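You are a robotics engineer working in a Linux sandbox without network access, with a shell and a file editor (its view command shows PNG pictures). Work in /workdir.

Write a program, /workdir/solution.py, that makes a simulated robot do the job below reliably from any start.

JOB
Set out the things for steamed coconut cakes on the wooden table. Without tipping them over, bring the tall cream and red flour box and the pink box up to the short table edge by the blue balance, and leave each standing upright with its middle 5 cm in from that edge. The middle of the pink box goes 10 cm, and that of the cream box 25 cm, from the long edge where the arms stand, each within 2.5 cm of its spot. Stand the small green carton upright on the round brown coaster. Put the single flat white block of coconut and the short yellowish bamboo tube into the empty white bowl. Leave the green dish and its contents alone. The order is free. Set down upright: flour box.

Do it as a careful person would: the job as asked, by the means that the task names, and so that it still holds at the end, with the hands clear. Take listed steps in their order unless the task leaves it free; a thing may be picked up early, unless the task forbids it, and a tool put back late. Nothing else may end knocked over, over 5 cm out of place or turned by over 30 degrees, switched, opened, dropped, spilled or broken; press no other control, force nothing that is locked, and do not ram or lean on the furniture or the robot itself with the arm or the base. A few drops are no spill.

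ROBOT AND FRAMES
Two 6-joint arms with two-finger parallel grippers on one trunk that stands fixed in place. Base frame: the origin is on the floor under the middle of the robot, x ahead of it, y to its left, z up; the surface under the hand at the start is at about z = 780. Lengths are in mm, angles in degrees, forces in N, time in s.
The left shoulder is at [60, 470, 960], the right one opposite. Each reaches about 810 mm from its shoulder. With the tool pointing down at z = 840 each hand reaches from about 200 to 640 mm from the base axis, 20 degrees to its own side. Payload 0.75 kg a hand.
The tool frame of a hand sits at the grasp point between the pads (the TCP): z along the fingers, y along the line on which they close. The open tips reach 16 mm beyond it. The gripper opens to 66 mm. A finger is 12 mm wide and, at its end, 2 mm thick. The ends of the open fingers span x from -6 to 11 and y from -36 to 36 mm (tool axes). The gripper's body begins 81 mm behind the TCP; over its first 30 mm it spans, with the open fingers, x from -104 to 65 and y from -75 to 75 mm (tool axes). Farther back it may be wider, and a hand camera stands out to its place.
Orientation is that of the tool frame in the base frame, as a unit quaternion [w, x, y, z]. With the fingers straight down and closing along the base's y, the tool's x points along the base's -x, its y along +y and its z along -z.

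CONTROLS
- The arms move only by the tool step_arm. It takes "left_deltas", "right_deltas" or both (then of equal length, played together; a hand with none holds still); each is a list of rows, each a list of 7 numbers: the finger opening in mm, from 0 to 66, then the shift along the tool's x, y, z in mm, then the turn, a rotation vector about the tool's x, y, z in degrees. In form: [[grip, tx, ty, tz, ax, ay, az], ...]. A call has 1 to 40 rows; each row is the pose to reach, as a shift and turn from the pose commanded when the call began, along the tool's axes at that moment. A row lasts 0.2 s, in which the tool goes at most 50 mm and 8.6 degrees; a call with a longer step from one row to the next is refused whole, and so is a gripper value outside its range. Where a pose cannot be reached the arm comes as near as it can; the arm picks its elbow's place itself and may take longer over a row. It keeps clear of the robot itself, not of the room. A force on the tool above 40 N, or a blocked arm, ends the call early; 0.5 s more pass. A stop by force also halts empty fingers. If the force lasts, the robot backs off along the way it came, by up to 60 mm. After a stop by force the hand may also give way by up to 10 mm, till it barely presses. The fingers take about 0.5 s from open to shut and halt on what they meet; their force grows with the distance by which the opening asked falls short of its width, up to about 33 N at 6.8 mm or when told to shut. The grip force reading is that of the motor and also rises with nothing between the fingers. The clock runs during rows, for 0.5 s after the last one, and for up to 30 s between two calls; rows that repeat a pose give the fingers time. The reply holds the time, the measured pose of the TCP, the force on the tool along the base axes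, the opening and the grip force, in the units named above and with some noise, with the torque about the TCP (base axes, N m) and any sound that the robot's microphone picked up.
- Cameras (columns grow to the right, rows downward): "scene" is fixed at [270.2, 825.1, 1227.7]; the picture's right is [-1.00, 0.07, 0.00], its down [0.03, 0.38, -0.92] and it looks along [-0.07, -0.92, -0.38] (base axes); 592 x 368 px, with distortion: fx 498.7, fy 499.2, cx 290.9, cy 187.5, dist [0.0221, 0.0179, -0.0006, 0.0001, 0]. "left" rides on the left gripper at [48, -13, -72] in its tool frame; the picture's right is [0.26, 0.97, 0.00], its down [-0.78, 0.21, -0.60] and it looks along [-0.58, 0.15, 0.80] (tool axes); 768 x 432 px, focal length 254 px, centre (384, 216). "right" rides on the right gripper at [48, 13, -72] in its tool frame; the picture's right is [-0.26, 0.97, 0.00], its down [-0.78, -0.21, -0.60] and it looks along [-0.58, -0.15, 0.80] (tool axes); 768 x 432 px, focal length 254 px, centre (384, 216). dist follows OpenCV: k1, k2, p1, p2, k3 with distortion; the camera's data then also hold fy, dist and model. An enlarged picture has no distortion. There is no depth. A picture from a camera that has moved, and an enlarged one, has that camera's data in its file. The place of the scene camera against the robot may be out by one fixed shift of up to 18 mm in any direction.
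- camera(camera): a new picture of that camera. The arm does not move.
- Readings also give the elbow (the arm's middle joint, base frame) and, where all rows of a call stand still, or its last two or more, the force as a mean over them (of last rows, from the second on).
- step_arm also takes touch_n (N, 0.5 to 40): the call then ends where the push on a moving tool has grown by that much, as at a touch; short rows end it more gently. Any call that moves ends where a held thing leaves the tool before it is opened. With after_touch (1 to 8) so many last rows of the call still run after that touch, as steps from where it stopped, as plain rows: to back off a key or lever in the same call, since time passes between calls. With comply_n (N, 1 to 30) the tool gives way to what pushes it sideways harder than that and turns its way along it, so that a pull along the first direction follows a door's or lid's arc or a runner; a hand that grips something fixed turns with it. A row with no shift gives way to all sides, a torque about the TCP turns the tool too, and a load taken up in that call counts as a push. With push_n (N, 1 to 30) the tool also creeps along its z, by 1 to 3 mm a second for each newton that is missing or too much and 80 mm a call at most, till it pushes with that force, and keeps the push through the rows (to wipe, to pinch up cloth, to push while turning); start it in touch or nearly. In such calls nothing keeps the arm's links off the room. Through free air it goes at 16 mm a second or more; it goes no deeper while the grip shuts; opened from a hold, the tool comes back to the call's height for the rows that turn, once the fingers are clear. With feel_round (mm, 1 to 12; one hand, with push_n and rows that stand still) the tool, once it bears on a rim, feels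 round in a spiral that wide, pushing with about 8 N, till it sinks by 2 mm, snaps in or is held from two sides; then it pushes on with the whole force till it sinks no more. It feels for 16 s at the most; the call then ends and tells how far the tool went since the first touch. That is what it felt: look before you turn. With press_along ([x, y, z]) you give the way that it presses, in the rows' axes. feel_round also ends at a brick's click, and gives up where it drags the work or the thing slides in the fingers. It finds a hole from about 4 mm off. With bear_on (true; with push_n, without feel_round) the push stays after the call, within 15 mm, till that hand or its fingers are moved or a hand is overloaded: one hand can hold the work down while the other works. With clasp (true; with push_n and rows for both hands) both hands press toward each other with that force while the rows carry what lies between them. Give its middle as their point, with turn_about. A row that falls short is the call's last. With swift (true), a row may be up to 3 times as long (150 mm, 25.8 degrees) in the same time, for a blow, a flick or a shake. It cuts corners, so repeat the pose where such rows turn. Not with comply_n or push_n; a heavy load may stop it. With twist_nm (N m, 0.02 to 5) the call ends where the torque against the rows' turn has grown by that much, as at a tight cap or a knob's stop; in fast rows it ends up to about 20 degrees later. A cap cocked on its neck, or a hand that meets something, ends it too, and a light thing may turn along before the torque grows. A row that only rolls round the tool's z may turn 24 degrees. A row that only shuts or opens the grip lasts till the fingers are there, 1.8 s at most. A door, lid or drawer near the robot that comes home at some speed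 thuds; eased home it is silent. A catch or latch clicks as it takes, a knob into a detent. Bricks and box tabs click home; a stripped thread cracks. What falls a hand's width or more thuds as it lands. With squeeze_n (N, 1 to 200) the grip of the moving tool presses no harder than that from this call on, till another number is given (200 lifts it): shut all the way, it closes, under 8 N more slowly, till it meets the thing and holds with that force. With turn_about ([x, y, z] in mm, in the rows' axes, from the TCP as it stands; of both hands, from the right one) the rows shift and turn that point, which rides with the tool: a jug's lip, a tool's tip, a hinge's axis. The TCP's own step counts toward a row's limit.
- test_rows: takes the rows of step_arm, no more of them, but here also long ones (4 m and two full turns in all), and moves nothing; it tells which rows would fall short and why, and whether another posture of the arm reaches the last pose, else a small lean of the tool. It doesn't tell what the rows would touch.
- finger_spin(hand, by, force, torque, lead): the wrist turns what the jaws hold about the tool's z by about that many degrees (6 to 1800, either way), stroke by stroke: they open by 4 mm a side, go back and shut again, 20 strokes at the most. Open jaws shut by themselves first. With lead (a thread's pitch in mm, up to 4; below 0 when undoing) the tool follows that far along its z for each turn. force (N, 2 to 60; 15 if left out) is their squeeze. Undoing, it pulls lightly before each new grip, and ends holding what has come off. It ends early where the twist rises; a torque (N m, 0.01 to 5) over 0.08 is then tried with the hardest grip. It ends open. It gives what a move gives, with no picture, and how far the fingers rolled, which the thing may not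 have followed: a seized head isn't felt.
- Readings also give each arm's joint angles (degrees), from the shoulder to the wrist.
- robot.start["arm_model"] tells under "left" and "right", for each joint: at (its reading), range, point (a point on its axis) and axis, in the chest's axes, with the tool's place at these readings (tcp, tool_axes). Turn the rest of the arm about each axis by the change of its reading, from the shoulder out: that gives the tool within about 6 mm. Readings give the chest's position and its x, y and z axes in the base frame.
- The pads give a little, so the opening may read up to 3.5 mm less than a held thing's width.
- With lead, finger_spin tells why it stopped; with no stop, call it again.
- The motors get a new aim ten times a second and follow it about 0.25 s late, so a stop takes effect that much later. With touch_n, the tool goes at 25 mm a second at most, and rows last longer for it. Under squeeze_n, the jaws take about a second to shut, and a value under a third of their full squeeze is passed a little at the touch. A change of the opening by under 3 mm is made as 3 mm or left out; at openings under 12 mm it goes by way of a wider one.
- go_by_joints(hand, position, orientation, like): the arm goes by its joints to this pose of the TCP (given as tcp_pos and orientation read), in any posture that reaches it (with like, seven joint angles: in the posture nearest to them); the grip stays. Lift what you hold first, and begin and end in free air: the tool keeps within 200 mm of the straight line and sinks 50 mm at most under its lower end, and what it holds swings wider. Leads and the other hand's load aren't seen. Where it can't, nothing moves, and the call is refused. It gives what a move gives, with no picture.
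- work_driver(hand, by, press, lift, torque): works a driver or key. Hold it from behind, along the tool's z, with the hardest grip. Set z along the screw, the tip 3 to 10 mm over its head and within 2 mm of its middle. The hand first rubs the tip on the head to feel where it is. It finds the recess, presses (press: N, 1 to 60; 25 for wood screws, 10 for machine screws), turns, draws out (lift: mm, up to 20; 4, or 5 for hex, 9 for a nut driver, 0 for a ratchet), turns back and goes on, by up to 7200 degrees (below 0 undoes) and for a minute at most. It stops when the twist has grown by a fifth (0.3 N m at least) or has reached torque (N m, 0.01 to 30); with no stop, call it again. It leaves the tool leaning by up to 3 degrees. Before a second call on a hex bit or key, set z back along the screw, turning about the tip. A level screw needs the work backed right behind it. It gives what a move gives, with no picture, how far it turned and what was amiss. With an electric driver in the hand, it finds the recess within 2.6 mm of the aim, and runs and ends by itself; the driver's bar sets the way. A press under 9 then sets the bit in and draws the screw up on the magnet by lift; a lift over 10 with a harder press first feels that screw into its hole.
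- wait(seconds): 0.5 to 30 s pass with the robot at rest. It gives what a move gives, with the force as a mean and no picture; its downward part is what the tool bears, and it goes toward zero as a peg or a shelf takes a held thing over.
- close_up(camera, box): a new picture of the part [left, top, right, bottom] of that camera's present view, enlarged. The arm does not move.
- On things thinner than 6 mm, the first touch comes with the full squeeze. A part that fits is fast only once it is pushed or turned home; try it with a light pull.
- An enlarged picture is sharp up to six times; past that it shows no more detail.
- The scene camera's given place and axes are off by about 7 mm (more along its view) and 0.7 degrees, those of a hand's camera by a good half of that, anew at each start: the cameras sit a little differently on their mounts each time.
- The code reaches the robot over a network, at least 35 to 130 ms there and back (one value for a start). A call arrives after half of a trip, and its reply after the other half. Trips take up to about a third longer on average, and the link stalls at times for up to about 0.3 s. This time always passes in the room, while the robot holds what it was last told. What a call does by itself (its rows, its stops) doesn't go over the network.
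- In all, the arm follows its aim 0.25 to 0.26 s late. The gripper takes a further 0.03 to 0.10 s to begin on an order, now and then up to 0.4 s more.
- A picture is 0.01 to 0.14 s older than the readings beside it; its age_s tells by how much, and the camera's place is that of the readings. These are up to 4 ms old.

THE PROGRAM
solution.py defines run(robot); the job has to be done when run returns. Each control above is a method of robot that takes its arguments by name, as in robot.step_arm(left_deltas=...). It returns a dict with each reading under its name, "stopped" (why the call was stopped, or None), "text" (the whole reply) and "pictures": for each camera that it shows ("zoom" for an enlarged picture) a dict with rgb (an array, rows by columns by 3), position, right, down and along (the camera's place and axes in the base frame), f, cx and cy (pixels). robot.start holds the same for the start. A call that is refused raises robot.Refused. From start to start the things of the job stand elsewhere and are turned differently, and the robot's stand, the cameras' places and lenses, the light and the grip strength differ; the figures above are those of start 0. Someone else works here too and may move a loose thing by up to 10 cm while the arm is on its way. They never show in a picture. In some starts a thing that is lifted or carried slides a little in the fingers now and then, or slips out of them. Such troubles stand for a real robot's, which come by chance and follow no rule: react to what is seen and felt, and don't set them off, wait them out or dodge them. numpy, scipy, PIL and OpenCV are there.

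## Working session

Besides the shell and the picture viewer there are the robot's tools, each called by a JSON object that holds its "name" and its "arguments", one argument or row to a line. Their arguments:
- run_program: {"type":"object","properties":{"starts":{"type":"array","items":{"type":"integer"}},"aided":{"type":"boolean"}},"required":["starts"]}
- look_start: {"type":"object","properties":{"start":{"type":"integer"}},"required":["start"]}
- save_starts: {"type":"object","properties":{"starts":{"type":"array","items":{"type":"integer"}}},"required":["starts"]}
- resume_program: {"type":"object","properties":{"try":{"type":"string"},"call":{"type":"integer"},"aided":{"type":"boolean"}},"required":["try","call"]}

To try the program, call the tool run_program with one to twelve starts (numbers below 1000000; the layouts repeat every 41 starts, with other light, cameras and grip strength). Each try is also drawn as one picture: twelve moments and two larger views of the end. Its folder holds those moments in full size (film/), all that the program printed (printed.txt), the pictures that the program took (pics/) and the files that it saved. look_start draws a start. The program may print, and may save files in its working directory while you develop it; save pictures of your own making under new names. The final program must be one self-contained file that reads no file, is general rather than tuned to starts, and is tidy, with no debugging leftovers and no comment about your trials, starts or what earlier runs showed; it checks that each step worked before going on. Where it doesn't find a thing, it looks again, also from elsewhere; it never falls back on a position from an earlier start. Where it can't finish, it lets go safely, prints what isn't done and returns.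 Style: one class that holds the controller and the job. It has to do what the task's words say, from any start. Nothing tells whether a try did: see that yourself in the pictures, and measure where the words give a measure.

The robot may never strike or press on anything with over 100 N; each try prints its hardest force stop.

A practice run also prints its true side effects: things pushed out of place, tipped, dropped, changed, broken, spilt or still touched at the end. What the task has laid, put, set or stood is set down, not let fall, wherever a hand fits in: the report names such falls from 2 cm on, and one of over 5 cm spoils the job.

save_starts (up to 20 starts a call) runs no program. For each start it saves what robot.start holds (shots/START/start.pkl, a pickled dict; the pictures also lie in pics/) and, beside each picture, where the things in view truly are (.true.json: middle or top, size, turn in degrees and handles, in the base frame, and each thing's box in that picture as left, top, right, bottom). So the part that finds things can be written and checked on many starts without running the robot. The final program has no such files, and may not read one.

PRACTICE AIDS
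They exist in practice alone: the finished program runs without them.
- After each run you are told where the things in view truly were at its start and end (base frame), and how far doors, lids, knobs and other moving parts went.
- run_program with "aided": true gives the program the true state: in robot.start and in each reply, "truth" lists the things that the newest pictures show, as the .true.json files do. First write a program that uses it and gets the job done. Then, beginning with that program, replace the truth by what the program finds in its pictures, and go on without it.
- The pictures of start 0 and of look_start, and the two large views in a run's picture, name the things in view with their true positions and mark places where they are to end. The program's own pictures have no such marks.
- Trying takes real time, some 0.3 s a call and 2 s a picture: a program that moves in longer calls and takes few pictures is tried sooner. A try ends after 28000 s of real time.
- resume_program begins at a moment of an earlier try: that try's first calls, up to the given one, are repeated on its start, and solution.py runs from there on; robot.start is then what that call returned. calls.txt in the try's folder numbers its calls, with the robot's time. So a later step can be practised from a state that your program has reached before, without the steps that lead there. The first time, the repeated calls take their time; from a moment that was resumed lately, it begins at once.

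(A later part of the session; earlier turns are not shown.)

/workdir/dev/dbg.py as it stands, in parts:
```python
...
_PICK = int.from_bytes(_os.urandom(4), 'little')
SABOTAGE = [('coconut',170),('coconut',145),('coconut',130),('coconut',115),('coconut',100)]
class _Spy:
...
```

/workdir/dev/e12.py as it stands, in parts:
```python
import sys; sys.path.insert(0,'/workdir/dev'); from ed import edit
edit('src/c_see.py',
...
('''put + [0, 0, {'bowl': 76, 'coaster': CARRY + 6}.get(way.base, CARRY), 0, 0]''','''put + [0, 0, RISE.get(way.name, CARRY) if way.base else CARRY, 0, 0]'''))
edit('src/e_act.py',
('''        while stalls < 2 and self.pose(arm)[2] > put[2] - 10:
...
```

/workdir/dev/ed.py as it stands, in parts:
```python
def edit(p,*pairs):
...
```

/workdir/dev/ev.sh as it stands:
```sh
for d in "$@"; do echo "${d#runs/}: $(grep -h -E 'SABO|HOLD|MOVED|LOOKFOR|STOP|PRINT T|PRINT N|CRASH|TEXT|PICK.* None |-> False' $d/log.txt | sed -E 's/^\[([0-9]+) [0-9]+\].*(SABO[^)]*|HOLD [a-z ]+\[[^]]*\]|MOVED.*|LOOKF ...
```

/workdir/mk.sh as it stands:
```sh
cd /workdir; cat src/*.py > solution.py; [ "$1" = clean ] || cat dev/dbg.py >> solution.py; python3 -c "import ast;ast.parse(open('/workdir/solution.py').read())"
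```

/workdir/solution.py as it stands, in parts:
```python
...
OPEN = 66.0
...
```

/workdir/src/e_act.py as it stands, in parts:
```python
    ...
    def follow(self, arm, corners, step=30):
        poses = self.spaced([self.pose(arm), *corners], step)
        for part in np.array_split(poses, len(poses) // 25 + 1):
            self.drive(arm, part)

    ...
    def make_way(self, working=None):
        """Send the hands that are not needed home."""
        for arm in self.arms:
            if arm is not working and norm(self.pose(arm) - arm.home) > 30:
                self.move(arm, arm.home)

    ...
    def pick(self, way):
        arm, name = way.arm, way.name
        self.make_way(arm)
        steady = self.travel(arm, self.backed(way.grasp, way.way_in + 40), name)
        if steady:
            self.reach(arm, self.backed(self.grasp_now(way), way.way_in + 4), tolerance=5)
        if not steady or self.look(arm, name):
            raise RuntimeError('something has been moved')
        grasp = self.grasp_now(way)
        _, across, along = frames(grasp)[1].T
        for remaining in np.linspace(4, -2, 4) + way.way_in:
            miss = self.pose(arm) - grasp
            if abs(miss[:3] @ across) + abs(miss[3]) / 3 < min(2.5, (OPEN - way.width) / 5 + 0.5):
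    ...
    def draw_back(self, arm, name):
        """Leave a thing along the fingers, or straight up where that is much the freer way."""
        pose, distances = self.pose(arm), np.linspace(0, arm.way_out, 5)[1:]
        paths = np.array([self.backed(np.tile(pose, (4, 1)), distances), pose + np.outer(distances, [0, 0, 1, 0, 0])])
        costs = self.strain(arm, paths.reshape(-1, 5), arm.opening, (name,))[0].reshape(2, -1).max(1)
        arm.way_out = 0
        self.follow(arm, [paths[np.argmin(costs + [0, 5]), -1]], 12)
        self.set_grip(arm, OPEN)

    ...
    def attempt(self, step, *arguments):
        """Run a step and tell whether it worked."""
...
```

{"name": "run_program", "arguments": {
  "starts": [287,290,293,294,297,289,295,296]
}}

```text
start 287: the program ran to its end; ended at 393 s after 328 calls; force stops 1, the hardest at 40 N; side effects: none; picture: runs/028_start287/film.png
truly, at the start (base frame, mm): jelly powder box middle [407.0, -155.0, 845.0], turned 0.0 degrees; wooden table top [625.0, 400.0, 780.0], turned 0.0 degrees; rice flour box middle [555.0, -237.0, 870.0], turned 0.0 degrees; coconut milk carton middle [408.0, -66.0, 835.0], turned 10.0 degrees; coaster middle [284.0, -122.0, 783.0], turned -76.0 degrees; coconut piece middle [245.0, 268.0, 788.0], turned -164.0 degrees; egg bowl middle [369.0, 85.0, 816.0], turned 78.0 degrees; bamboo tube middle [230.0, -26.0, 815.0], turned 12.0 degrees; balance weight plate middle [510.0, -500.0, 861.0], turned to 0.0 degrees (shut 0.0, open 12.0); dumpling middle [390.0, 356.0, 799.0], turned 0.0 degrees; tempeh slice middle [610.0, 170.0, 791.0], turned 0.0 degrees; dumpling middle [323.0, 382.0, 801.0], turned -13.0 degrees; tempeh slice middle [610.0, 206.0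, 791.0], turned 0.0 degrees; tempeh dish middle [610.0, 206.0, 795.0], turned 0.0 degrees; balance beam middle [620.0, -500.0, 832.0], turned to -0.0 degrees (shut 0.0, open 7.0)
truly, at the end (base frame, mm): jelly powder box middle [301.0, -298.0, 845.0], turned 0.0 degrees; wooden table top [625.0, 400.0, 780.0], turned 0.0 degrees; rice flour box middle [451.0, -302.0, 870.0], turned 0.0 degrees; coconut milk carton middle [285.0, -122.0, 841.0], turned 24.0 degrees; coaster middle [285.0, -121.0, 783.0], turned -76.0 degrees; coconut piece middle [369.0, 84.0, 803.0], turned 168.0 degrees; egg bowl middle [369.0, 85.0, 816.0], turned 78.0 degrees; bamboo tube middle [370.0, 84.0, 846.0], turned 47.0 degrees; dumpling middle [323.0, 382.0, 801.0], turned -13.0 degrees; dumpling middle [324.0, 450.0, 801.0], turned 85.0 degrees; dumpling middle [390.0, 356.0, 799.0], turned 0.0 degrees; dumpling tray middle [370.0, 416.0, 796.0], turned 0.0 degrees; dumpling middle [387.0, 466.0, 799.0], turned -28.0 degrees; dumpling middle [428.0, 416.0, 801.0], turned -22.0 degrees; balance weight plate middle [510.0, -500.0, 861.0], turned to 0.0 degrees (shut 0.0, open 12.0)
truly, parts that move: balance weight plate turns from 0 (shut) to 12 (open) degrees: 0 at the start, 0 to 0 on the way, 0 at the end; balance beam turns from 0 (shut) to 7 (open) degrees: -0 at the start, -0 to -0 on the way, -0 at the end; balance goods pan turns from 0 (shut) to 12 (open) degrees: 0 at the start, 0 to 0 on the way, 0 at the end
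Trouble: the carton has slid in the fingers.
Trouble: the coconut has slid in the fingers.
Trouble: the left arm has stopped: stopped in row 1 (left hand): the held thing left the tool; the commanded pose is now the measured one.
Trouble: the left arm has stopped: stopped in row 3 (left hand): the force on the tool passed its limit at 40 N (the readings are from after the stop); the commanded pose is now the measured one.
Trouble: the coconut has slipped out.
Trouble: the tube has slid in the fingers.
All is set out.

start 290: the program ran to its end; ended at 343 s after 273 calls; force stops 0; side effects: none; picture: runs/028_start290/film.png
truly, at the start (base frame, mm): jelly powder box middle [380.0, -328.0, 845.0], turned 0.0 degrees; wooden table top [675.0, 400.0, 780.0], turned 0.0 degrees; rice flour box middle [537.0, -164.0, 870.0], turned 0.0 degrees; coconut milk carton middle [631.0, -87.0, 835.0], turned 174.0 degrees; coaster middle [326.0, -126.0, 783.0], turned 85.0 degrees; coconut piece middle [284.0, 225.0, 788.0], turned 61.0 degrees; egg bowl middle [465.0, 70.0, 816.0], turned 90.0 degrees; bamboo tube middle [281.0, 130.0, 815.0], turned 14.0 degrees; dumpling middle [440.0, 352.0, 799.0], turned 0.0 degrees; dumpling middle [373.0, 378.0, 801.0], turned -13.0 degrees; tempeh slice middle [660.0, 166.0, 791.0], turned 0.0 degrees; tempeh slice middle [660.0, 202.0, 791.0], turned 0.0 degrees; tempeh dish middle [660.0, 202.0, 795.0], turned 0.0 degrees; balance weight plate middle [560.0, -500.0, 861.0], turned to 0.0 degrees (shut 0.0, open 12.0); dumpling tray middle [420.0, 412.0, 796.0], turned 0.0 degrees; tempeh slice middle [660.0, 238.0, 791.0], turned 0.0 degrees
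truly, at the end (base frame, mm): jelly powder box middle [350.0, -299.0, 845.0], turned 0.0 degrees; wooden table top [675.0, 400.0, 780.0], turned 0.0 degrees; rice flour box middle [500.0, -298.0, 870.0], turned 0.0 degrees; coconut milk carton middle [326.0, -127.0, 841.0], turned -156.0 degrees; coaster middle [326.0, -125.0, 783.0], turned 85.0 degrees; coconut piece middle [468.0, 64.0, 803.0], turned 115.0 degrees; egg bowl middle [464.0, 69.0, 816.0], turned 90.0 degrees; bamboo tube middle [465.0, 69.0, 846.0], turned 15.0 degrees; dumpling middle [373.0, 378.0, 801.0], turned -13.0 degrees; dumpling middle [374.0, 446.0, 801.0], turned 85.0 degrees; dumpling middle [440.0, 352.0, 799.0], turned 0.0 degrees; dumpling tray middle [420.0, 412.0, 796.0], turned 0.0 degrees; dumpling middle [437.0, 462.0, 799.0], turned -28.0 degrees; dumpling middle [478.0, 412.0, 801.0], turned -22.0 degrees; balance weight plate middle [560.0, -500.0, 861.0], turned to 0.0 degrees (shut 0.0, open 12.0)
truly, parts that move: balance weight plate turns from 0 (shut) to 12 (open) degrees: 0 at the start, 0 to 0 on the way, 0 at the end; balance beam turns from 0 (shut) to 7 (open) degrees: -0 at the start, -0 to -0 on the way, -0 at the end; balance goods pan turns from 0 (shut) to 12 (open) degrees: 0 at the start, 0 to 0 on the way, 0 at the end; tea urn tap turns from 0 (shut) to 55 (open) degrees: -0 at the start, -0 to -0 on the way, -0 at the end
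Trouble: the coconut has slipped out.
All is set out.

start 293: the program ran to its end; ended at 433 s after 353 calls; force stops 0; side effects: none; picture: runs/028_start293/film.png
truly, at the start (base frame, mm): jelly powder box middle [330.0, -147.0, 845.0], turned 0.0 degrees; rice flour box middle [490.0, -323.0, 870.0], turned 0.0 degrees; coconut milk carton middle [523.0, -246.0, 835.0], turned -53.0 degrees; coaster middle [476.0, -129.0, 783.0], turned 156.0 degrees; coconut piece middle [271.0, 204.0, 788.0], turned -158.0 degrees; egg bowl middle [425.0, 28.0, 816.0], turned -84.0 degrees; bamboo tube middle [231.0, 136.0, 815.0], turned -79.0 degrees; dumpling middle [390.0, 316.0, 799.0], turned 0.0 degrees; dumpling middle [323.0, 342.0, 801.0], turned -13.0 degrees; tempeh slice middle [610.0, 130.0, 791.0], turned 0.0 degrees; tempeh slice middle [610.0, 166.0, 791.0], turned 0.0 degrees; tempeh dish middle [610.0, 166.0, 795.0], turned 0.0 degrees
truly, at the end (base frame, mm): jelly powder box middle [301.0, -349.0, 845.0], turned 0.0 degrees; rice flour box middle [450.0, -349.0, 870.0], turned 0.0 degrees; coconut milk carton middle [476.0, -128.0, 841.0], turned 7.0 degrees; coaster middle [476.0, -129.0, 783.0], turned 156.0 degrees; coconut piece middle [425.0, 29.0, 803.0], turned -62.0 degrees; egg bowl middle [425.0, 28.0, 816.0], turned -84.0 degrees; bamboo tube middle [426.0, 27.0, 846.0], turned -84.0 degrees; dumpling tray middle [370.0, 376.0, 796.0], turned 0.0 degrees; balance weight plate middle [510.0, -550.0, 861.0], turned to 0.0 degrees (shut 0.0, open 12.0)
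truly, parts that move: balance weight plate turns from 0 (shut) to 12 (open) degrees: 0 at the start, 0 to 0 on the way, 0 at the end; balance beam turns from 0 (shut) to 7 (open) degrees: -0 at the start, -0 to -0 on the way, -0 at the end; balance goods pan turns from 0 (shut) to 12 (open) degrees: 0 at the start, 0 to 0 on the way, 0 at the end
Trouble: the coconut has slid in the fingers.
Trouble: the coconut has slipped out.
Trouble: the coconut has slipped out.
Trouble: the tube has slid in the fingers.
All is set out.

start 294: the program ran to its end; ended at 304 s after 254 calls; force stops 0; side effects: none; picture: runs/028_start294/film.png
truly, at the start (base frame, mm): jelly powder box middle [317.0, -278.0, 845.0], turned 0.0 degrees; rice flour box middle [499.0, -197.0, 870.0], turned 0.0 degrees; coconut milk carton middle [536.0, -46.0, 835.0], turned 173.0 degrees; coaster middle [339.0, -118.0, 783.0], turned 30.0 degrees; coconut piece middle [292.0, 262.0, 788.0], turned 104.0 degrees; egg bowl middle [440.0, 107.0, 816.0], turned 0.0 degrees; bamboo tube middle [307.0, 136.0, 815.0], turned -93.0 degrees; balance weight plate middle [510.0, -500.0, 861.0], turned to 0.0 degrees (shut 0.0, open 12.0); dumpling middle [390.0, 377.0, 799.0], turned 0.0 degrees
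truly, at the end (base frame, mm): jelly powder box middle [300.0, -298.0, 845.0], turned 0.0 degrees; rice flour box middle [448.0, -297.0, 870.0], turned 0.0 degrees; coconut milk carton middle [338.0, -118.0, 841.0], turned -158.0 degrees; coaster middle [338.0, -118.0, 783.0], turned 30.0 degrees; coconut piece middle [440.0, 106.0, 803.0], turned 106.0 degrees; egg bowl middle [440.0, 107.0, 816.0], turned 0.0 degrees; bamboo tube middle [440.0, 106.0, 846.0], turned -95.0 degrees; dumpling middle [323.0, 403.0, 801.0], turned -13.0 degrees; dumpling middle [390.0, 377.0, 799.0], turned 0.0 degrees; dumpling tray middle [370.0, 437.0, 796.0], turned 0.0 degrees; balance weight plate middle [510.0, -500.0, 861.0], turned to 0.0 degrees (shut 0.0, open 12.0)
truly, parts that move: balance weight plate turns from 0 (shut) to 12 (open) degrees: 0 at the start, 0 to 0 on the way, 0 at the end; balance beam turns from 0 (shut) to 7 (open) degrees: -0 at the start, -0 to -0 on the way, -0 at the end; balance goods pan turns from 0 (shut) to 12 (open) degrees: 0 at the start, 0 to 0 on the way, 0 at the end
Trouble: something has been moved.
Trouble: the coconut has slipped out.
All is set out.

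start 297: the program ran to its end; ended at 303 s after 246 calls; force stops 0; side effects: none; picture: runs/028_start297/film.png
truly, at the start (base frame, mm): jelly powder box middle [318.0, -254.0, 845.0], turned 0.0 degrees; rice flour box middle [455.0, -128.0, 870.0], turned 0.0 degrees; coconut milk carton middle [476.0, -54.0, 835.0], turned -153.0 degrees; coaster middle [248.0, -7.0, 783.0], turned -2.0 degrees; coconut piece middle [319.0, 257.0, 788.0], turned -134.0 degrees; egg bowl middle [387.0, 100.0, 816.0], turned 0.0 degrees; bamboo tube middle [246.0, 79.0, 815.0], turned -5.0 degrees; tempeh slice middle [557.0, 184.0, 791.0], turned 0.0 degrees; tempeh slice middle [557.0, 220.0, 791.0], turned 0.0 degrees; tempeh dish middle [557.0, 220.0, 795.0], turned 0.0 degrees; tempeh slice middle [557.0, 256.0, 791.0], turned 0.0 degrees; dumpling middle [337.0, 370.0, 799.0], turned 0.0 degrees; dumpling middle [270.0, 396.0, 801.0], turned -13.0 degrees; balance weight plate middle [510.0, -550.0, 861.0], turned to 0.0 degrees (shut 0.0, open 12.0); dumpling middle [375.0, 430.0, 801.0], turned -22.0 degrees; dumpling tray middle [317.0, 430.0, 796.0], turned 0.0 degrees
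truly, at the end (base frame, mm): jelly powder box middle [302.0, -349.0, 845.0], turned 0.0 degrees; rice flour box middle [450.0, -347.0, 870.0], turned -1.0 degrees; coconut milk carton middle [247.0, -8.0, 841.0], turned -137.0 degrees; coaster middle [248.0, -7.0, 783.0], turned -3.0 degrees; coconut piece middle [388.0, 98.0, 803.0], turned -156.0 degrees; egg bowl middle [387.0, 100.0, 816.0], turned 0.0 degrees; bamboo tube middle [390.0, 97.0, 846.0], turned 14.0 degrees; dumpling middle [337.0, 370.0, 799.0], turned 0.0 degrees; dumpling tray middle [317.0, 430.0, 796.0], turned 0.0 degrees; balance weight plate middle [510.0, -550.0, 861.0], turned to 0.0 degrees (shut 0.0, open 12.0)
truly, parts that move: balance weight plate turns from 0 (shut) to 12 (open) degrees: 0 at the start, 0 to 0 on the way, 0 at the end; balance beam turns from 0 (shut) to 7 (open) degrees: -0 at the start, -0 to -0 on the way, -0 at the end; balance goods pan turns from 0 (shut) to 12 (open) degrees: 0 at the start, 0 to 0 on the way, 0 at the end
Trouble: the coconut has slipped out.
All is set out.

start 289: the program ran to its end; ended at 313 s after 256 calls; force stops 0; side effects: none; picture: runs/028_start289/film.png
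truly, at the start (base frame, mm): jelly powder box middle [318.0, -343.0, 845.0], turned 0.0 degrees; wooden table top [675.0, 350.0, 780.0], turned 0.0 degrees; rice flour box middle [554.0, -344.0, 870.0], turned 0.0 degrees; coconut milk carton middle [581.0, -251.0, 835.0], turned 3.0 degrees; coaster middle [346.0, -223.0, 783.0], turned -105.0 degrees; coconut piece middle [296.0, 107.0, 788.0], turned -143.0 degrees; egg bowl middle [465.0, -51.0, 816.0], turned -89.0 degrees; bamboo tube middle [283.0, -38.0, 815.0], turned -172.0 degrees; dumpling middle [373.0, 263.0, 801.0], turned -13.0 degrees; dumpling middle [440.0, 237.0, 799.0], turned 0.0 degrees; balance weight plate middle [560.0, -550.0, 861.0], turned to 0.0 degrees (shut 0.0, open 12.0); dumpling tray middle [420.0, 297.0, 796.0], turned 0.0 degrees; dumpling middle [374.0, 331.0, 801.0], turned 85.0 degrees; dumpling middle [478.0, 297.0, 801.0], turned -22.0 degrees; tempeh slice middle [660.0, 51.0, 791.0], turned 0.0 degrees
truly, at the end (base frame, mm): jelly powder box middle [351.0, -348.0, 845.0], turned 0.0 degrees; wooden table top [675.0, 350.0, 780.0], turned 0.0 degrees; rice flour box middle [501.0, -350.0, 870.0], turned 0.0 degrees; coconut milk carton middle [347.0, -221.0, 841.0], turned -12.0 degrees; coaster middle [346.0, -222.0, 783.0], turned -105.0 degrees; coconut piece middle [466.0, -51.0, 803.0], turned -69.0 degrees; egg bowl middle [465.0, -50.0, 816.0], turned -88.0 degrees; bamboo tube middle [467.0, -50.0, 846.0], turned -161.0 degrees; dumpling middle [374.0, 331.0, 801.0], turned 85.0 degrees; dumpling middle [373.0, 263.0, 801.0], turned -13.0 degrees; dumpling middle [437.0, 347.0, 799.0], turned -28.0 degrees; dumpling tray middle [420.0, 297.0, 796.0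], turned 0.0 degrees; dumpling middle [440.0, 237.0, 799.0], turned 0.0 degrees; dumpling middle [478.0, 297.0, 801.0], turned -22.0 degrees
truly, parts that move: balance weight plate turns from 0 (shut) to 12 (open) degrees: 0 at the start, 0 to 0 on the way, 0 at the end; balance beam turns from 0 (shut) to 7 (open) degrees: -0 at the start, -0 to -0 on the way, -0 at the end; balance goods pan turns from 0 (shut) to 12 (open) degrees: 0 at the start, 0 to 0 on the way, 0 at the end
Trouble: something has been moved.
Trouble: the coconut has slipped out.
All is set out.

start 295: the program ran to its end; ended at 344 s after 266 calls; force stops 0; side effects: none; picture: runs/028_start295/film.png
truly, at the start (base frame, mm): jelly powder box middle [405.0, -362.0, 845.0], turned 0.0 degrees; wooden table top [625.0, 300.0, 780.0], turned 0.0 degrees; rice flour box middle [555.0, -374.0, 870.0], turned 0.0 degrees; coconut milk carton middle [577.0, -306.0, 835.0], turned -26.0 degrees; coaster middle [370.0, -275.0, 783.0], turned 0.0 degrees; coconut piece middle [323.0, 83.0, 788.0], turned 7.0 degrees; egg bowl middle [397.0, -123.0, 816.0], turned -81.0 degrees; bamboo tube middle [226.0, -31.0, 815.0], turned -135.0 degrees; bread slice middle [370.0, 630.0, 787.0]; dumpling middle [387.0, 285.0, 799.0], turned -28.0 degrees; dumpling middle [324.0, 269.0, 801.0], turned 85.0 degrees; dumpling middle [428.0, 235.0, 801.0], turned -22.0 degrees; dumpling tray middle [370.0, 235.0, 796.0], turned 0.0 degrees; coffee bean bowl middle [630.0, 580.0, 811.0], turned 0.0 degrees; dumpling middle [323.0, 201.0, 801.0], turned -13.0 degrees; dumpling middle [390.0, 175.0, 799.0], turned 0.0 degrees
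truly, at the end (base frame, mm): jelly powder box middle [301.0, -399.0, 845.0], turned 0.0 degrees; wooden table top [625.0, 300.0, 780.0], turned 0.0 degrees; rice flour box middle [451.0, -400.0, 870.0], turned 0.0 degrees; coconut milk carton middle [370.0, -274.0, 841.0], turned -9.0 degrees; coaster middle [371.0, -274.0, 783.0], turned 0.0 degrees; coconut piece middle [397.0, -122.0, 803.0], turned -25.0 degrees; egg bowl middle [396.0, -123.0, 816.0], turned -81.0 degrees; bamboo tube middle [396.0, -124.0, 846.0], turned -104.0 degrees; dumpling middle [324.0, 269.0, 801.0], turned 85.0 degrees; dumpling middle [387.0, 285.0, 799.0], turned -28.0 degrees; dumpling middle [323.0, 201.0, 801.0], turned -13.0 degrees; dumpling tray middle [370.0, 235.0, 796.0], turned 0.0 degrees; dumpling middle [390.0, 175.0, 799.0], turned 0.0 degrees; dumpling middle [428.0, 235.0, 801.0], turned -22.0 degrees
truly, parts that move: balance weight plate turns from 0 (shut) to 12 (open) degrees: 0 at the start, 0 to 0 on the way, 0 at the end; balance beam turns from 0 (shut) to 7 (open) degrees: -0 at the start, -0 to -0 on the way, -0 at the end; balance goods pan turns from 0 (shut) to 12 (open) degrees: 0 at the start, 0 to 0 on the way, 0 at the end
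Trouble: the coconut has slipped out.
Trouble: something has been moved.
All is set out.

start 296: the program ran to its end; ended at 312 s after 256 calls; force stops 0; side effects: none; picture: runs/028_start296/film.png
truly, at the start (base frame, mm): jelly powder box middle [249.0, -427.0, 845.0], turned 0.0 degrees; rice flour box middle [441.0, -358.0, 870.0], turned 0.0 degrees; coconut milk carton middle [511.0, -168.0, 835.0], turned 84.0 degrees; coaster middle [355.0, -206.0, 783.0], turned 161.0 degrees; coconut piece middle [289.0, 60.0, 788.0], turned 5.0 degrees; egg bowl middle [440.0, -38.0, 816.0], turned 0.0 degrees; bamboo tube middle [320.0, -24.0, 815.0], turned -129.0 degrees; dumpling middle [390.0, 232.0, 799.0], turned 0.0 degrees; balance weight plate middle [510.0, -600.0, 861.0], turned to 0.0 degrees (shut 0.0, open 12.0); dumpling middle [323.0, 258.0, 801.0], turned -13.0 degrees; dumpling tray middle [370.0, 292.0, 796.0], turned 0.0 degrees; tempeh slice middle [610.0, 46.0, 791.0], turned 0.0 degrees; dumpling middle [428.0, 292.0, 801.0], turned -22.0 degrees; dumpling middle [324.0, 326.0, 801.0], turned 85.0 degrees; tempeh slice middle [610.0, 82.0, 791.0], turned 0.0 degrees; tempeh dish middle [610.0, 82.0, 795.0], turned 0.0 degrees
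truly, at the end (base frame, mm): jelly powder box middle [300.0, -398.0, 845.0], turned 0.0 degrees; rice flour box middle [449.0, -400.0, 870.0], turned 0.0 degrees; coconut milk carton middle [357.0, -205.0, 841.0], turned 69.0 degrees; coaster middle [356.0, -205.0, 783.0], turned 161.0 degrees; coconut piece middle [500.0, -99.0, 803.0], turned -34.0 degrees; egg bowl middle [498.0, -100.0, 816.0], turned -3.0 degrees; bamboo tube middle [498.0, -101.0, 846.0], turned -135.0 degrees; dumpling middle [324.0, 326.0, 801.0], turned 85.0 degrees; dumpling middle [323.0, 258.0, 801.0], turned -13.0 degrees; dumpling middle [387.0, 342.0, 799.0], turned -28.0 degrees; dumpling tray middle [370.0, 292.0, 796.0], turned 0.0 degrees; dumpling middle [390.0, 232.0, 799.0], turned 0.0 degrees; dumpling middle [428.0, 292.0, 801.0], turned -22.0 degrees
truly, parts that move: balance weight plate turns from 0 (shut) to 12 (open) degrees: 0 at the start, 0 to 0 on the way, 0 at the end; balance beam turns from 0 (shut) to 7 (open) degrees: -0 at the start, -0 to -0 on the way, -0 at the end; balance goods pan turns from 0 (shut) to 12 (open) degrees: 0 at the start, 0 to 0 on the way, 0 at the end
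Trouble: the coconut has slipped out.
Trouble: something has been moved.
All is set out.
```

```bash
cd /workdir && sh dev/ev.sh runs/028_* | cut -c1-420; grep -A42 -m1 "PICK coconut" runs/028_start287/log.txt | cut -c1-210; cat dev/tape.py | head -30
```

```text
028_start287: 44 HOLD pink box [-0.7 0. 6.5];112 HOLD carton [ 0.7 0. 16. ];112 MOVED ['carton'];112 PRINT Trouble: the carton has slid in the fingers.;168 HOLD coconut [-2.9 -0.1 25.8];168 MOVED ['coconut'];168 PRINT Trouble: the coconut has slid in the fingers.;169 STOP stopped in row 1 (left hand): the held ;169 PRINT Trouble: the left arm has stopped: stopped in row 1 (left hand): the held thing left the tool; th
028_start289: 132 MOVED ['tube'];132 PRINT Trouble: something has been moved.;155 SABOTAGE ('coconut', 130;156 TEXT heard: thud;157 PRINT Trouble: the coconut has slipped out.;161 LOOKFOR coconut; 0.91 0.95 
028_start290: 162 SABOTAGE ('coconut', 100;164 PRINT Trouble: the coconut has slipped out.;168 LOOKFOR coconut; 0.9 0.97 
028_start293: 121 HOLD carton [1.3 0. 4.8];160 HOLD coconut [-1. 0. 16.5];160 MOVED ['coconut'];160 PRINT Trouble: the coconut has slid in the fingers.;190 SABOTAGE ('coconut', 170;192 PRINT Trouble: the coconut has slipped out.;196 LOOKFOR coconut;222 STOP stopped in row 4 (left hand): the held ;222 PRINT Trouble: the coconut has slipped out.;226 LOOKFOR coconut;300 HOLD tube [ 5.1 0. 14.2];300 MOVED ['tube'];300 PR
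028_start294: 107 HOLD carton [ 0.4 0. -1.5];130 MOVED ['coaster'];130 LOOKFOR coaster;143 MOVED ['coconut'];143 PRINT Trouble: something has been moved.;162 SABOTAGE ('coconut', 115;163 TEXT heard: thud;164 PRINT Trouble: the coconut has slipped out.;168 LOOKFOR coconut; 0.9 0.98 
028_start295: 109 HOLD carton [ 0.7 -0. -2.1];132 MOVED ['coaster'];132 LOOKFOR coaster;163 SABOTAGE ('coconut', 115;164 TEXT heard: thud;165 PRINT Trouble: the coconut has slipped out.;169 LOOKFOR coconut;219 MOVED ['tube'];219 PRINT Trouble: something has been moved.; 0.91 0.95 
028_start296: 147 SABOTAGE ('coconut', 130;148 TEXT heard: thud;149 PRINT Trouble: the coconut has slipped out.;153 LOOKFOR coconut;160 MOVED ['bowl'];160 PRINT Trouble: something has been moved.; 0.9 0.93 
028_start297: 156 SABOTAGE ('coconut', 130;158 PRINT Trouble: the coconut has slipped out.;162 LOOKFOR coconut; 0.87 0.94 
[152 173] PICK coconut left [243.  267.5 800.4  15.9  -5. ] -> [367.2  85.  815.5 -14.1  -5. ] bowl w40.0 c11
[156 183]   look l [236.  305.4 989.9   7.4  -5.5] res [-0.1 -0.3  0.1  0.  -0.   0. ] | coconut   | coco1.0:0.95 
[159 186]   look l [245.8 267.6 861.2  15.8  -4.9] res [-0.5 -0.3  0.9 -0.1  0.1  0. ] | coconut   | coco1.0:0.91 
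[162 188]   look l [243.5 266.9 824.2  16.2  -5.1] res [-0.3 -0.3  0.7 -0.   0.1 -0. ] | coconut   | coco1.0:0.92 
[165 192]   grip 0 -> 39.6 11.2 [242.5 268.  798.3  16.5  -5.2]
[168 195]   HOLD coconut [-2.9 -0.1 25.8] [ 0. -1. -0.]
[168 195]   look l [242.6 269.2 821.3  16.9  -5.1] res [-0.1 -0.1 -0.2  0.   0.1 -0. ] | None  | held  w9.9 | bowl0.2:0.59 dish0.2:0.70 MOVED ['coconut']
[168 195] PRINT Trouble: the coconut has slid in the fingers.
[169 196] STOP stopped in row 1 (left hand): the held thing left the tool; the commanded pose is now the measured one
[169 196] PRINT Trouble: the left arm has stopped: stopped in row 1 (left hand): the held thing left the tool; the commanded pose is now the measured one.
[171 197]   look l [242.6 269.8 823.3  16.8  -5. ] res [-0.1  0.   0.2 -0.1 -0.1  0. ] | coconut   | bowl0.2:0.66 coco0.6:0.94 
[171 197] LOOKFOR coconut
[174 202]   look l [ 346.3  421.3 1080.7  -67.6    4.6] res [ 0.5  0.6 -0.2 -0.1  0.   0. ] | None   |  
[174 202]   -> True [241.8 268.4 788. ] 
[174 202] PICK coconut left [241.8 268.4 800.5  13.8   0. ] -> [366.6  85.1 815.5 -16.2   0. ] bowl w40.0 c11
[177 210]   look l [ 309.9  366.2 1005.5  -38.9    3.3] res [-0.3  0.4 -0.3 -0.  -0.1  0. ] | coconut   | coco0.9:0.80 
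[180 212]   look l [272.2 311.6 923.4  -9.4   0.9] res [ 0.  -0.4  0.1  0.   0.1  0. ] | coconut   | coco0.8:0.90 
[183 215]   look l [240.8 269.1 860.4  13.8   0.1] res [ 0.2 -0.2  0.4  0.1  0.  -0.1] | coconut   | coco0.8:0.90 
[186 218]   look l [241.  268.4 823.7  14.2  -0.2] res [ 0.1 -0.4  0.3 -0.1  0.  -0. ] | coconut   | coco0.6:0.97 
[187 220] STOP stopped in row 3 (left hand): the force on the tool passed its limit at 40 N (the readings are from after the stop); the commanded pose is now the measured one
[187 220] PRINT Trouble: the left arm has stopped: stopped in row 3 (left hand): the force on the tool passed its limit at 40 N (the readings are from after the stop); the commanded pose is now the measured one
[189 223]   grip 66.0 -> 65.5 0.1 [243.6 265.6 873.3  14.3   0.8]
[191 224]   look l [243.6 265.6 873.8  14.2   0.8] res [-0.1 -0.1  0.5 -0.1  0.  -0.1] | coconut   | coco1.0:0.89 
[191 224] PICK coconut left [243.9 265.2 800.3  14.    0. ] -> [366.6  85.1 815.5 -16.    0. ] bowl w40.0 c16
[194 230]   look l [245.  263.4 861.1  14.3   0.2] res [-0.  -0.3  0.8 -0.2  0.1  0. ] | coconut   | coco1.0:0.90 
[197 232]   look l [244.  264.2 823.5  14.2  -0.1] res [-0.2 -0.3  0.6 -0.1 -0.  -0. ] | coconut   | coco1.0:0.87 
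[200 236]   grip 0 -> 39.6 10.9 [243.6 265.6 798.7  14.2   0. ]
[203 239]   look l [243.2 266.5 823.1  14.2  -0.2] res [-0.3 -0.4  0.2 -0.  -0.  -0. ] | None  | held  w39.3 | coco0.9:0.66 
[204 243] STOP stopped in row 5 (left hand): the held thing left the tool; the commanded pose is now the measured one
[204 243] PRINT Trouble: the coconut has slipped out.
[206 246]   grip 66.0 -> 65.5 0.0 [280.1 225.5 932.5   6.7   0.1]
[208 247]   look l [280.2 225.6 932.5   6.7  -0. ] res [-0.3 -0.2 -0.2  0.1  0.   0. ] | coconut   | coco1.0:0.00 
[208 247] LOOKFOR coconut
[211 251]   look l [ 262.3  120.8 1044.1   65.6    6.8] res [ 0.6 -0.2 -0.3  0.1  0.   0. ] | None   | coco1.0:0.00 
[211 251]   -> True [261.8 242.4 788. ] 
[211 251] PICK coconut left [261.8 242.4 800.5  17.4   0. ] -> [366.5  85.1 815.5 -12.6   0. ] bowl w40.0 c16
[214 258]   look l [259.9 185.3 945.9  39.2   2.9] res [ 0.1 -0.   0.2  0.1  0.  -0.1] | coconut   | coco1.0:0.78 
[217 261]   look l [262.9 244.2 860.3  17.7   0. ] res [-0.1 -0.1  0.5 -0.1  0.   0.1] | coconut   | coco1.0:0.93 
[220 263]   look l [261.7 243.6 824.   16.5  -0.3] res [ 0.1 -0.4  0.6 -0.1 -0.   0. ] | coconut   | coco1.0:0.87 
[223 268]   grip 0 -> 39.6 10.8 [261.  242.3 798.6  16.4   0.2]
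[226 270]   look l [260.1 242.2 821.9  16.5   0.2] res [-0.5 -0.5  0.2 -0.1  0.   0.1] | None  | held  w39.6 |  
[229 274]   look l [297.8 210.4 881.   16.6   0.3] res [-0.2 -0.1 -0.1 -0.  -0.  -0. ] | bowl  | held  w39.6 | bowl0.3:0.94 
[232 277]   look l [321.9 178.8 909.1  10.4  -0.2] res [ 0.1 -0.3 -0.   0.  -0.   0. ] | bowl  | held  w39.6 | bowl0.3:0.92 
import sys; sys.path.insert(0,'dev')
from h import *
S=load(sorted(glob.glob('src/*.py')))
def replay(run,side):
    st=int(run.split('start')[1]); start=pickle.load(open(run+'/start.pkl','rb'))
    model=start['arm_model'][side]; pts=np.array(model['point']+[model['tcp']])+start['chest position']
    arm=S.Record(shoulder=pts[1],links=S.norm(np.diff(pts[1::2],axis=0)))
    def rd(o):
        w,x,y,z=o[side+'_orientation']; return np.array(o[side+'_tcp_pos']),S.Rotation.from_quat([x,y,z,w]).as_matrix()
    P,R=rd(start); out=[]
    for i,(k,kw,o) in enumerate(pickle.load(open(run+'/tape.pkl','rb')),1):
        if k=='camera': continue
        rows=kw.get(side+'_deltas')
        if rows:
            r=np.array(rows[-1]); P,R=P+R@r[1:4],R@S.turned(r[4:])
        p,a=rd(o)
        if rows and (o['stopped'] or 'out of reach' in o['text']): P,R=p,a
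        out.append(S.Record(i=i,k=k,n=len(rows or []),P=P,p=p,cj=S.inverse(arm,P,R)[0],j=S.inverse(arm,p,a)[0],o=o,kw=kw))
    return out
if __name__=='__main__':
    np.set_printoptions(precision=2); side=sys.argv[2]; last=None
    for e in replay(sys.argv[1],side):
        if int(sys.argv[3])<=e.i<=int(sys.argv[4]): print(e.i,e.k[:4],e.n,'p',e.p.round(1),'cmd-p',(e.P-e.p).round(1),'dcmd',e.cj-last.cj,'lag',e.cj-e.j,np.round(e.o[side+'_force']))
        last=e
```

```bash
cd /workdir && python3 - <<'EOF'
import sys; sys.path.insert(0,'/workdir/dev'); from ed import edit
edit('src/e_act.py',
("""        arm, name = way.arm, way.name
        self.make_way(arm)
""","""        arm, name = way.arm, way.name
        self.make_way(arm)
        arm.grip = OPEN
"""),
("""        arm.way_out = 0
        self.follow(arm, [paths[np.argmin(costs + [0, 5]), -1]], 12)
""","""        arm.way_out, out = 0, paths[np.argmin(costs + [0, 5]), -1]
        if not self.attempt(self.follow, arm, [out], 12):       # the stop for a slip may come this late
            self.follow(arm, [out], 12)
"""))
edit('dev/dbg.py',("SABOTAGE = [('coconut',170),('coconut',145),('coconut',130),('coconut',115),('coconut',100)]","SABOTAGE = [('carton',38),('carton',-38),('pink box',48),('carton',40)]"))
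EOF
sh mk.sh; grep -n "^SABOTAGE" solution.py; awk 'length>120' src/*.py
```

```text
1445:SABOTAGE = [('carton',38),('carton',-38),('pink box',48),('carton',40)]
```

{"name": "run_program", "arguments": {
  "starts": [293,294,297,290]
}}

```text
start 293: the program ran to its end; ended at 365 s after 310 calls; force stops 0; side effects: none; picture: runs/029_start293/film.png
truly, at the start (base frame, mm): jelly powder box middle [330.0, -147.0, 845.0], turned 0.0 degrees; rice flour box middle [490.0, -323.0, 870.0], turned 0.0 degrees; coconut milk carton middle [523.0, -246.0, 835.0], turned -53.0 degrees; coaster middle [476.0, -129.0, 783.0], turned 156.0 degrees; coconut piece middle [271.0, 204.0, 788.0], turned -158.0 degrees; egg bowl middle [425.0, 28.0, 816.0], turned -84.0 degrees; bamboo tube middle [231.0, 136.0, 815.0], turned -79.0 degrees; dumpling middle [390.0, 316.0, 799.0], turned 0.0 degrees; dumpling middle [323.0, 342.0, 801.0], turned -13.0 degrees; tempeh slice middle [610.0, 130.0, 791.0], turned 0.0 degrees; tempeh slice middle [610.0, 166.0, 791.0], turned 0.0 degrees; tempeh dish middle [610.0, 166.0, 795.0], turned 0.0 degrees
truly, at the end (base frame, mm): jelly powder box middle [300.0, -350.0, 845.0], turned 0.0 degrees; rice flour box middle [451.0, -350.0, 870.0], turned 0.0 degrees; coconut milk carton middle [476.0, -129.0, 841.0], turned -170.0 degrees; coaster middle [476.0, -129.0, 783.0], turned 156.0 degrees; coconut piece middle [427.0, 25.0, 803.0], turned -52.0 degrees; egg bowl middle [425.0, 28.0, 816.0], turned -84.0 degrees; bamboo tube middle [424.0, 29.0, 846.0], turned -105.0 degrees; dumpling tray middle [370.0, 376.0, 796.0], turned 0.0 degrees; balance weight plate middle [510.0, -550.0, 861.0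], turned to 0.0 degrees (shut 0.0, open 12.0)
truly, parts that move: balance weight plate turns from 0 (shut) to 12 (open) degrees: 0 at the start, 0 to 0 on the way, 0 at the end; balance beam turns from 0 (shut) to 7 (open) degrees: -0 at the start, -0 to -0 on the way, -0 at the end; balance goods pan turns from 0 (shut) to 12 (open) degrees: 0 at the start, 0 to 0 on the way, 0 at the end
Trouble: the flour box has slid in the fingers.
Trouble: the carton has slipped out.
All is set out.

start 294: the program ran to its end; ended at 279 s after 216 calls; force stops 0; side effects: sponge pack tipped; sponge pack was dropped, not set down; picture: runs/029_start294/film.png
truly, at the start (base frame, mm): jelly powder box middle [317.0, -278.0, 845.0], turned 0.0 degrees; rice flour box middle [499.0, -197.0, 870.0], turned 0.0 degrees; coconut milk carton middle [536.0, -46.0, 835.0], turned 173.0 degrees; coaster middle [339.0, -118.0, 783.0], turned 30.0 degrees; coconut piece middle [292.0, 262.0, 788.0], turned 104.0 degrees; egg bowl middle [440.0, 107.0, 816.0], turned 0.0 degrees; bamboo tube middle [307.0, 136.0, 815.0], turned -93.0 degrees; balance weight plate middle [510.0, -500.0, 861.0], turned to 0.0 degrees (shut 0.0, open 12.0); dumpling middle [390.0, 377.0, 799.0], turned 0.0 degrees
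truly, at the end (base frame, mm): jelly powder box middle [299.0, -298.0, 845.0], turned 0.0 degrees; wooden table top [625.0, 400.0, 780.0], turned 0.0 degrees; rice flour box middle [450.0, -298.0, 870.0], turned 1.0 degrees; coconut milk carton middle [525.0, -83.0, 807.0], turned 80.0 degrees; coaster middle [339.0, -118.0, 783.0], turned 30.0 degrees; coconut piece middle [434.0, 105.0, 803.0], turned 104.0 degrees; egg bowl middle [434.0, 106.0, 816.0], turned 0.0 degrees; bamboo tube middle [434.0, 105.0, 846.0], turned -102.0 degrees; dumpling middle [323.0, 403.0, 801.0], turned -13.0 degrees; dumpling middle [390.0, 377.0, 799.0], turned 0.0 degrees; dumpling tray middle [370.0, 437.0, 796.0], turned 0.0 degrees; balance weight plate middle [510.0, -500.0, 861.0], turned to 0.0 degrees (shut 0.0, open 12.0)
truly, parts that move: balance weight plate turns from 0 (shut) to 12 (open) degrees: 0 at the start, 0 to 0 on the way, 0 at the end; balance beam turns from 0 (shut) to 7 (open) degrees: -0 at the start, -0 to -0 on the way, -0 at the end; balance goods pan turns from 0 (shut) to 12 (open) degrees: 0 at the start, 0 to 0 on the way, 0 at the end
Trouble: the carton has slipped out.
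Not in place: carton.

start 297: the program ran to its end; ended at 341 s after 276 calls; force stops 0; side effects: none; picture: runs/029_start297/film.png
truly, at the start (base frame, mm): jelly powder box middle [318.0, -254.0, 845.0], turned 0.0 degrees; rice flour box middle [455.0, -128.0, 870.0], turned 0.0 degrees; coconut milk carton middle [476.0, -54.0, 835.0], turned -153.0 degrees; coaster middle [248.0, -7.0, 783.0], turned -2.0 degrees; coconut piece middle [319.0, 257.0, 788.0], turned -134.0 degrees; egg bowl middle [387.0, 100.0, 816.0], turned 0.0 degrees; bamboo tube middle [246.0, 79.0, 815.0], turned -5.0 degrees; tempeh slice middle [557.0, 184.0, 791.0], turned 0.0 degrees; tempeh slice middle [557.0, 220.0, 791.0], turned 0.0 degrees; tempeh dish middle [557.0, 220.0, 795.0], turned 0.0 degrees; tempeh slice middle [557.0, 256.0, 791.0], turned 0.0 degrees; dumpling middle [337.0, 370.0, 799.0], turned 0.0 degrees; dumpling middle [270.0, 396.0, 801.0], turned -13.0 degrees; balance weight plate middle [510.0, -550.0, 861.0], turned to 0.0 degrees (shut 0.0, open 12.0); dumpling middle [375.0, 430.0, 801.0], turned -22.0 degrees; dumpling tray middle [317.0, 430.0, 796.0], turned 0.0 degrees
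truly, at the end (base frame, mm): jelly powder box middle [303.0, -350.0, 845.0], turned 0.0 degrees; wooden table top [625.0, 350.0, 780.0], turned 0.0 degrees; rice flour box middle [450.0, -348.0, 870.0], turned 0.0 degrees; coconut milk carton middle [250.0, -7.0, 841.0], turned 159.0 degrees; coaster middle [248.0, -7.0, 783.0], turned -3.0 degrees; coconut piece middle [387.0, 98.0, 803.0], turned -88.0 degrees; egg bowl middle [387.0, 100.0, 816.0], turned 0.0 degrees; bamboo tube middle [387.0, 99.0, 846.0], turned -3.0 degrees; dumpling middle [337.0, 370.0, 799.0], turned 0.0 degrees; dumpling tray middle [317.0, 430.0, 796.0], turned 0.0 degrees; dumpling middle [375.0, 430.0, 801.0], turned -22.0 degrees; balance weight plate middle [510.0, -550.0, 861.0], turned to 0.0 degrees (shut 0.0, open 12.0)
truly, parts that move: balance weight plate turns from 0 (shut) to 12 (open) degrees: 0 at the start, 0 to 0 on the way, 0 at the end; balance beam turns from 0 (shut) to 7 (open) degrees: -0 at the start, -0 to -0 on the way, -0 at the end; balance goods pan turns from 0 (shut) to 12 (open) degrees: 0 at the start, 0 to 0 on the way, 0 at the end
Trouble: the carton has slipped out.
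All is set out.

start 290: the program ran to its end; ended at 309 s after 231 calls; force stops 0; side effects: sponge pack tipped; sponge pack was dropped, not set down; picture: runs/029_start290/film.png
truly, at the start (base frame, mm): jelly powder box middle [380.0, -328.0, 845.0], turned 0.0 degrees; wooden table top [675.0, 400.0, 780.0], turned 0.0 degrees; rice flour box middle [537.0, -164.0, 870.0], turned 0.0 degrees; coconut milk carton middle [631.0, -87.0, 835.0], turned 174.0 degrees; coaster middle [326.0, -126.0, 783.0], turned 85.0 degrees; coconut piece middle [284.0, 225.0, 788.0], turned 61.0 degrees; egg bowl middle [465.0, 70.0, 816.0], turned 90.0 degrees; bamboo tube middle [281.0, 130.0, 815.0], turned 14.0 degrees; dumpling middle [440.0, 352.0, 799.0], turned 0.0 degrees; dumpling middle [373.0, 378.0, 801.0], turned -13.0 degrees; tempeh slice middle [660.0, 166.0, 791.0], turned 0.0 degrees; tempeh slice middle [660.0, 202.0, 791.0], turned 0.0 degrees; tempeh dish middle [660.0, 202.0, 795.0], turned 0.0 degrees; balance weight plate middle [560.0, -500.0, 861.0], turned to 0.0 degrees (shut 0.0, open 12.0); dumpling tray middle [420.0, 412.0, 796.0], turned 0.0 degrees; tempeh slice middle [660.0, 238.0, 791.0], turned 0.0 degrees
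truly, at the end (base frame, mm): jelly powder box middle [351.0, -300.0, 845.0], turned 0.0 degrees; wooden table top [675.0, 400.0, 780.0], turned 0.0 degrees; rice flour box middle [501.0, -299.0, 870.0], turned 0.0 degrees; coconut milk carton middle [612.0, -107.0, 807.0], turned -109.0 degrees; coaster middle [326.0, -126.0, 783.0], turned 85.0 degrees; coconut piece middle [467.0, 67.0, 803.0], turned 121.0 degrees; egg bowl middle [465.0, 70.0, 816.0], turned 90.0 degrees; bamboo tube middle [466.0, 71.0, 846.0], turned 17.0 degrees; dumpling middle [373.0, 378.0, 801.0], turned -13.0 degrees; dumpling middle [374.0, 446.0, 801.0], turned 85.0 degrees; dumpling middle [440.0, 352.0, 799.0], turned 0.0 degrees; dumpling tray middle [420.0, 412.0, 796.0], turned 0.0 degrees; dumpling middle [437.0, 462.0, 799.0], turned -28.0 degrees; dumpling middle [478.0, 412.0, 801.0], turned -22.0 degrees; balance weight plate middle [560.0, -500.0, 861.0], turned to 0.0 degrees (shut 0.0, open 12.0)
truly, parts that move: balance weight plate turns from 0 (shut) to 12 (open) degrees: 0 at the start, 0 to 0 on the way, 0 at the end; balance beam turns from 0 (shut) to 7 (open) degrees: -0 at the start, -0 to -0 on the way, -0 at the end; balance goods pan turns from 0 (shut) to 12 (open) degrees: 0 at the start, 0 to 0 on the way, 0 at the end; tea urn tap turns from 0 (shut) to 55 (open) degrees: -0 at the start, -0 to -0 on the way, -0 at the end
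Trouble: the carton has slipped out.
Trouble: something has been moved.
Not in place: carton.
```

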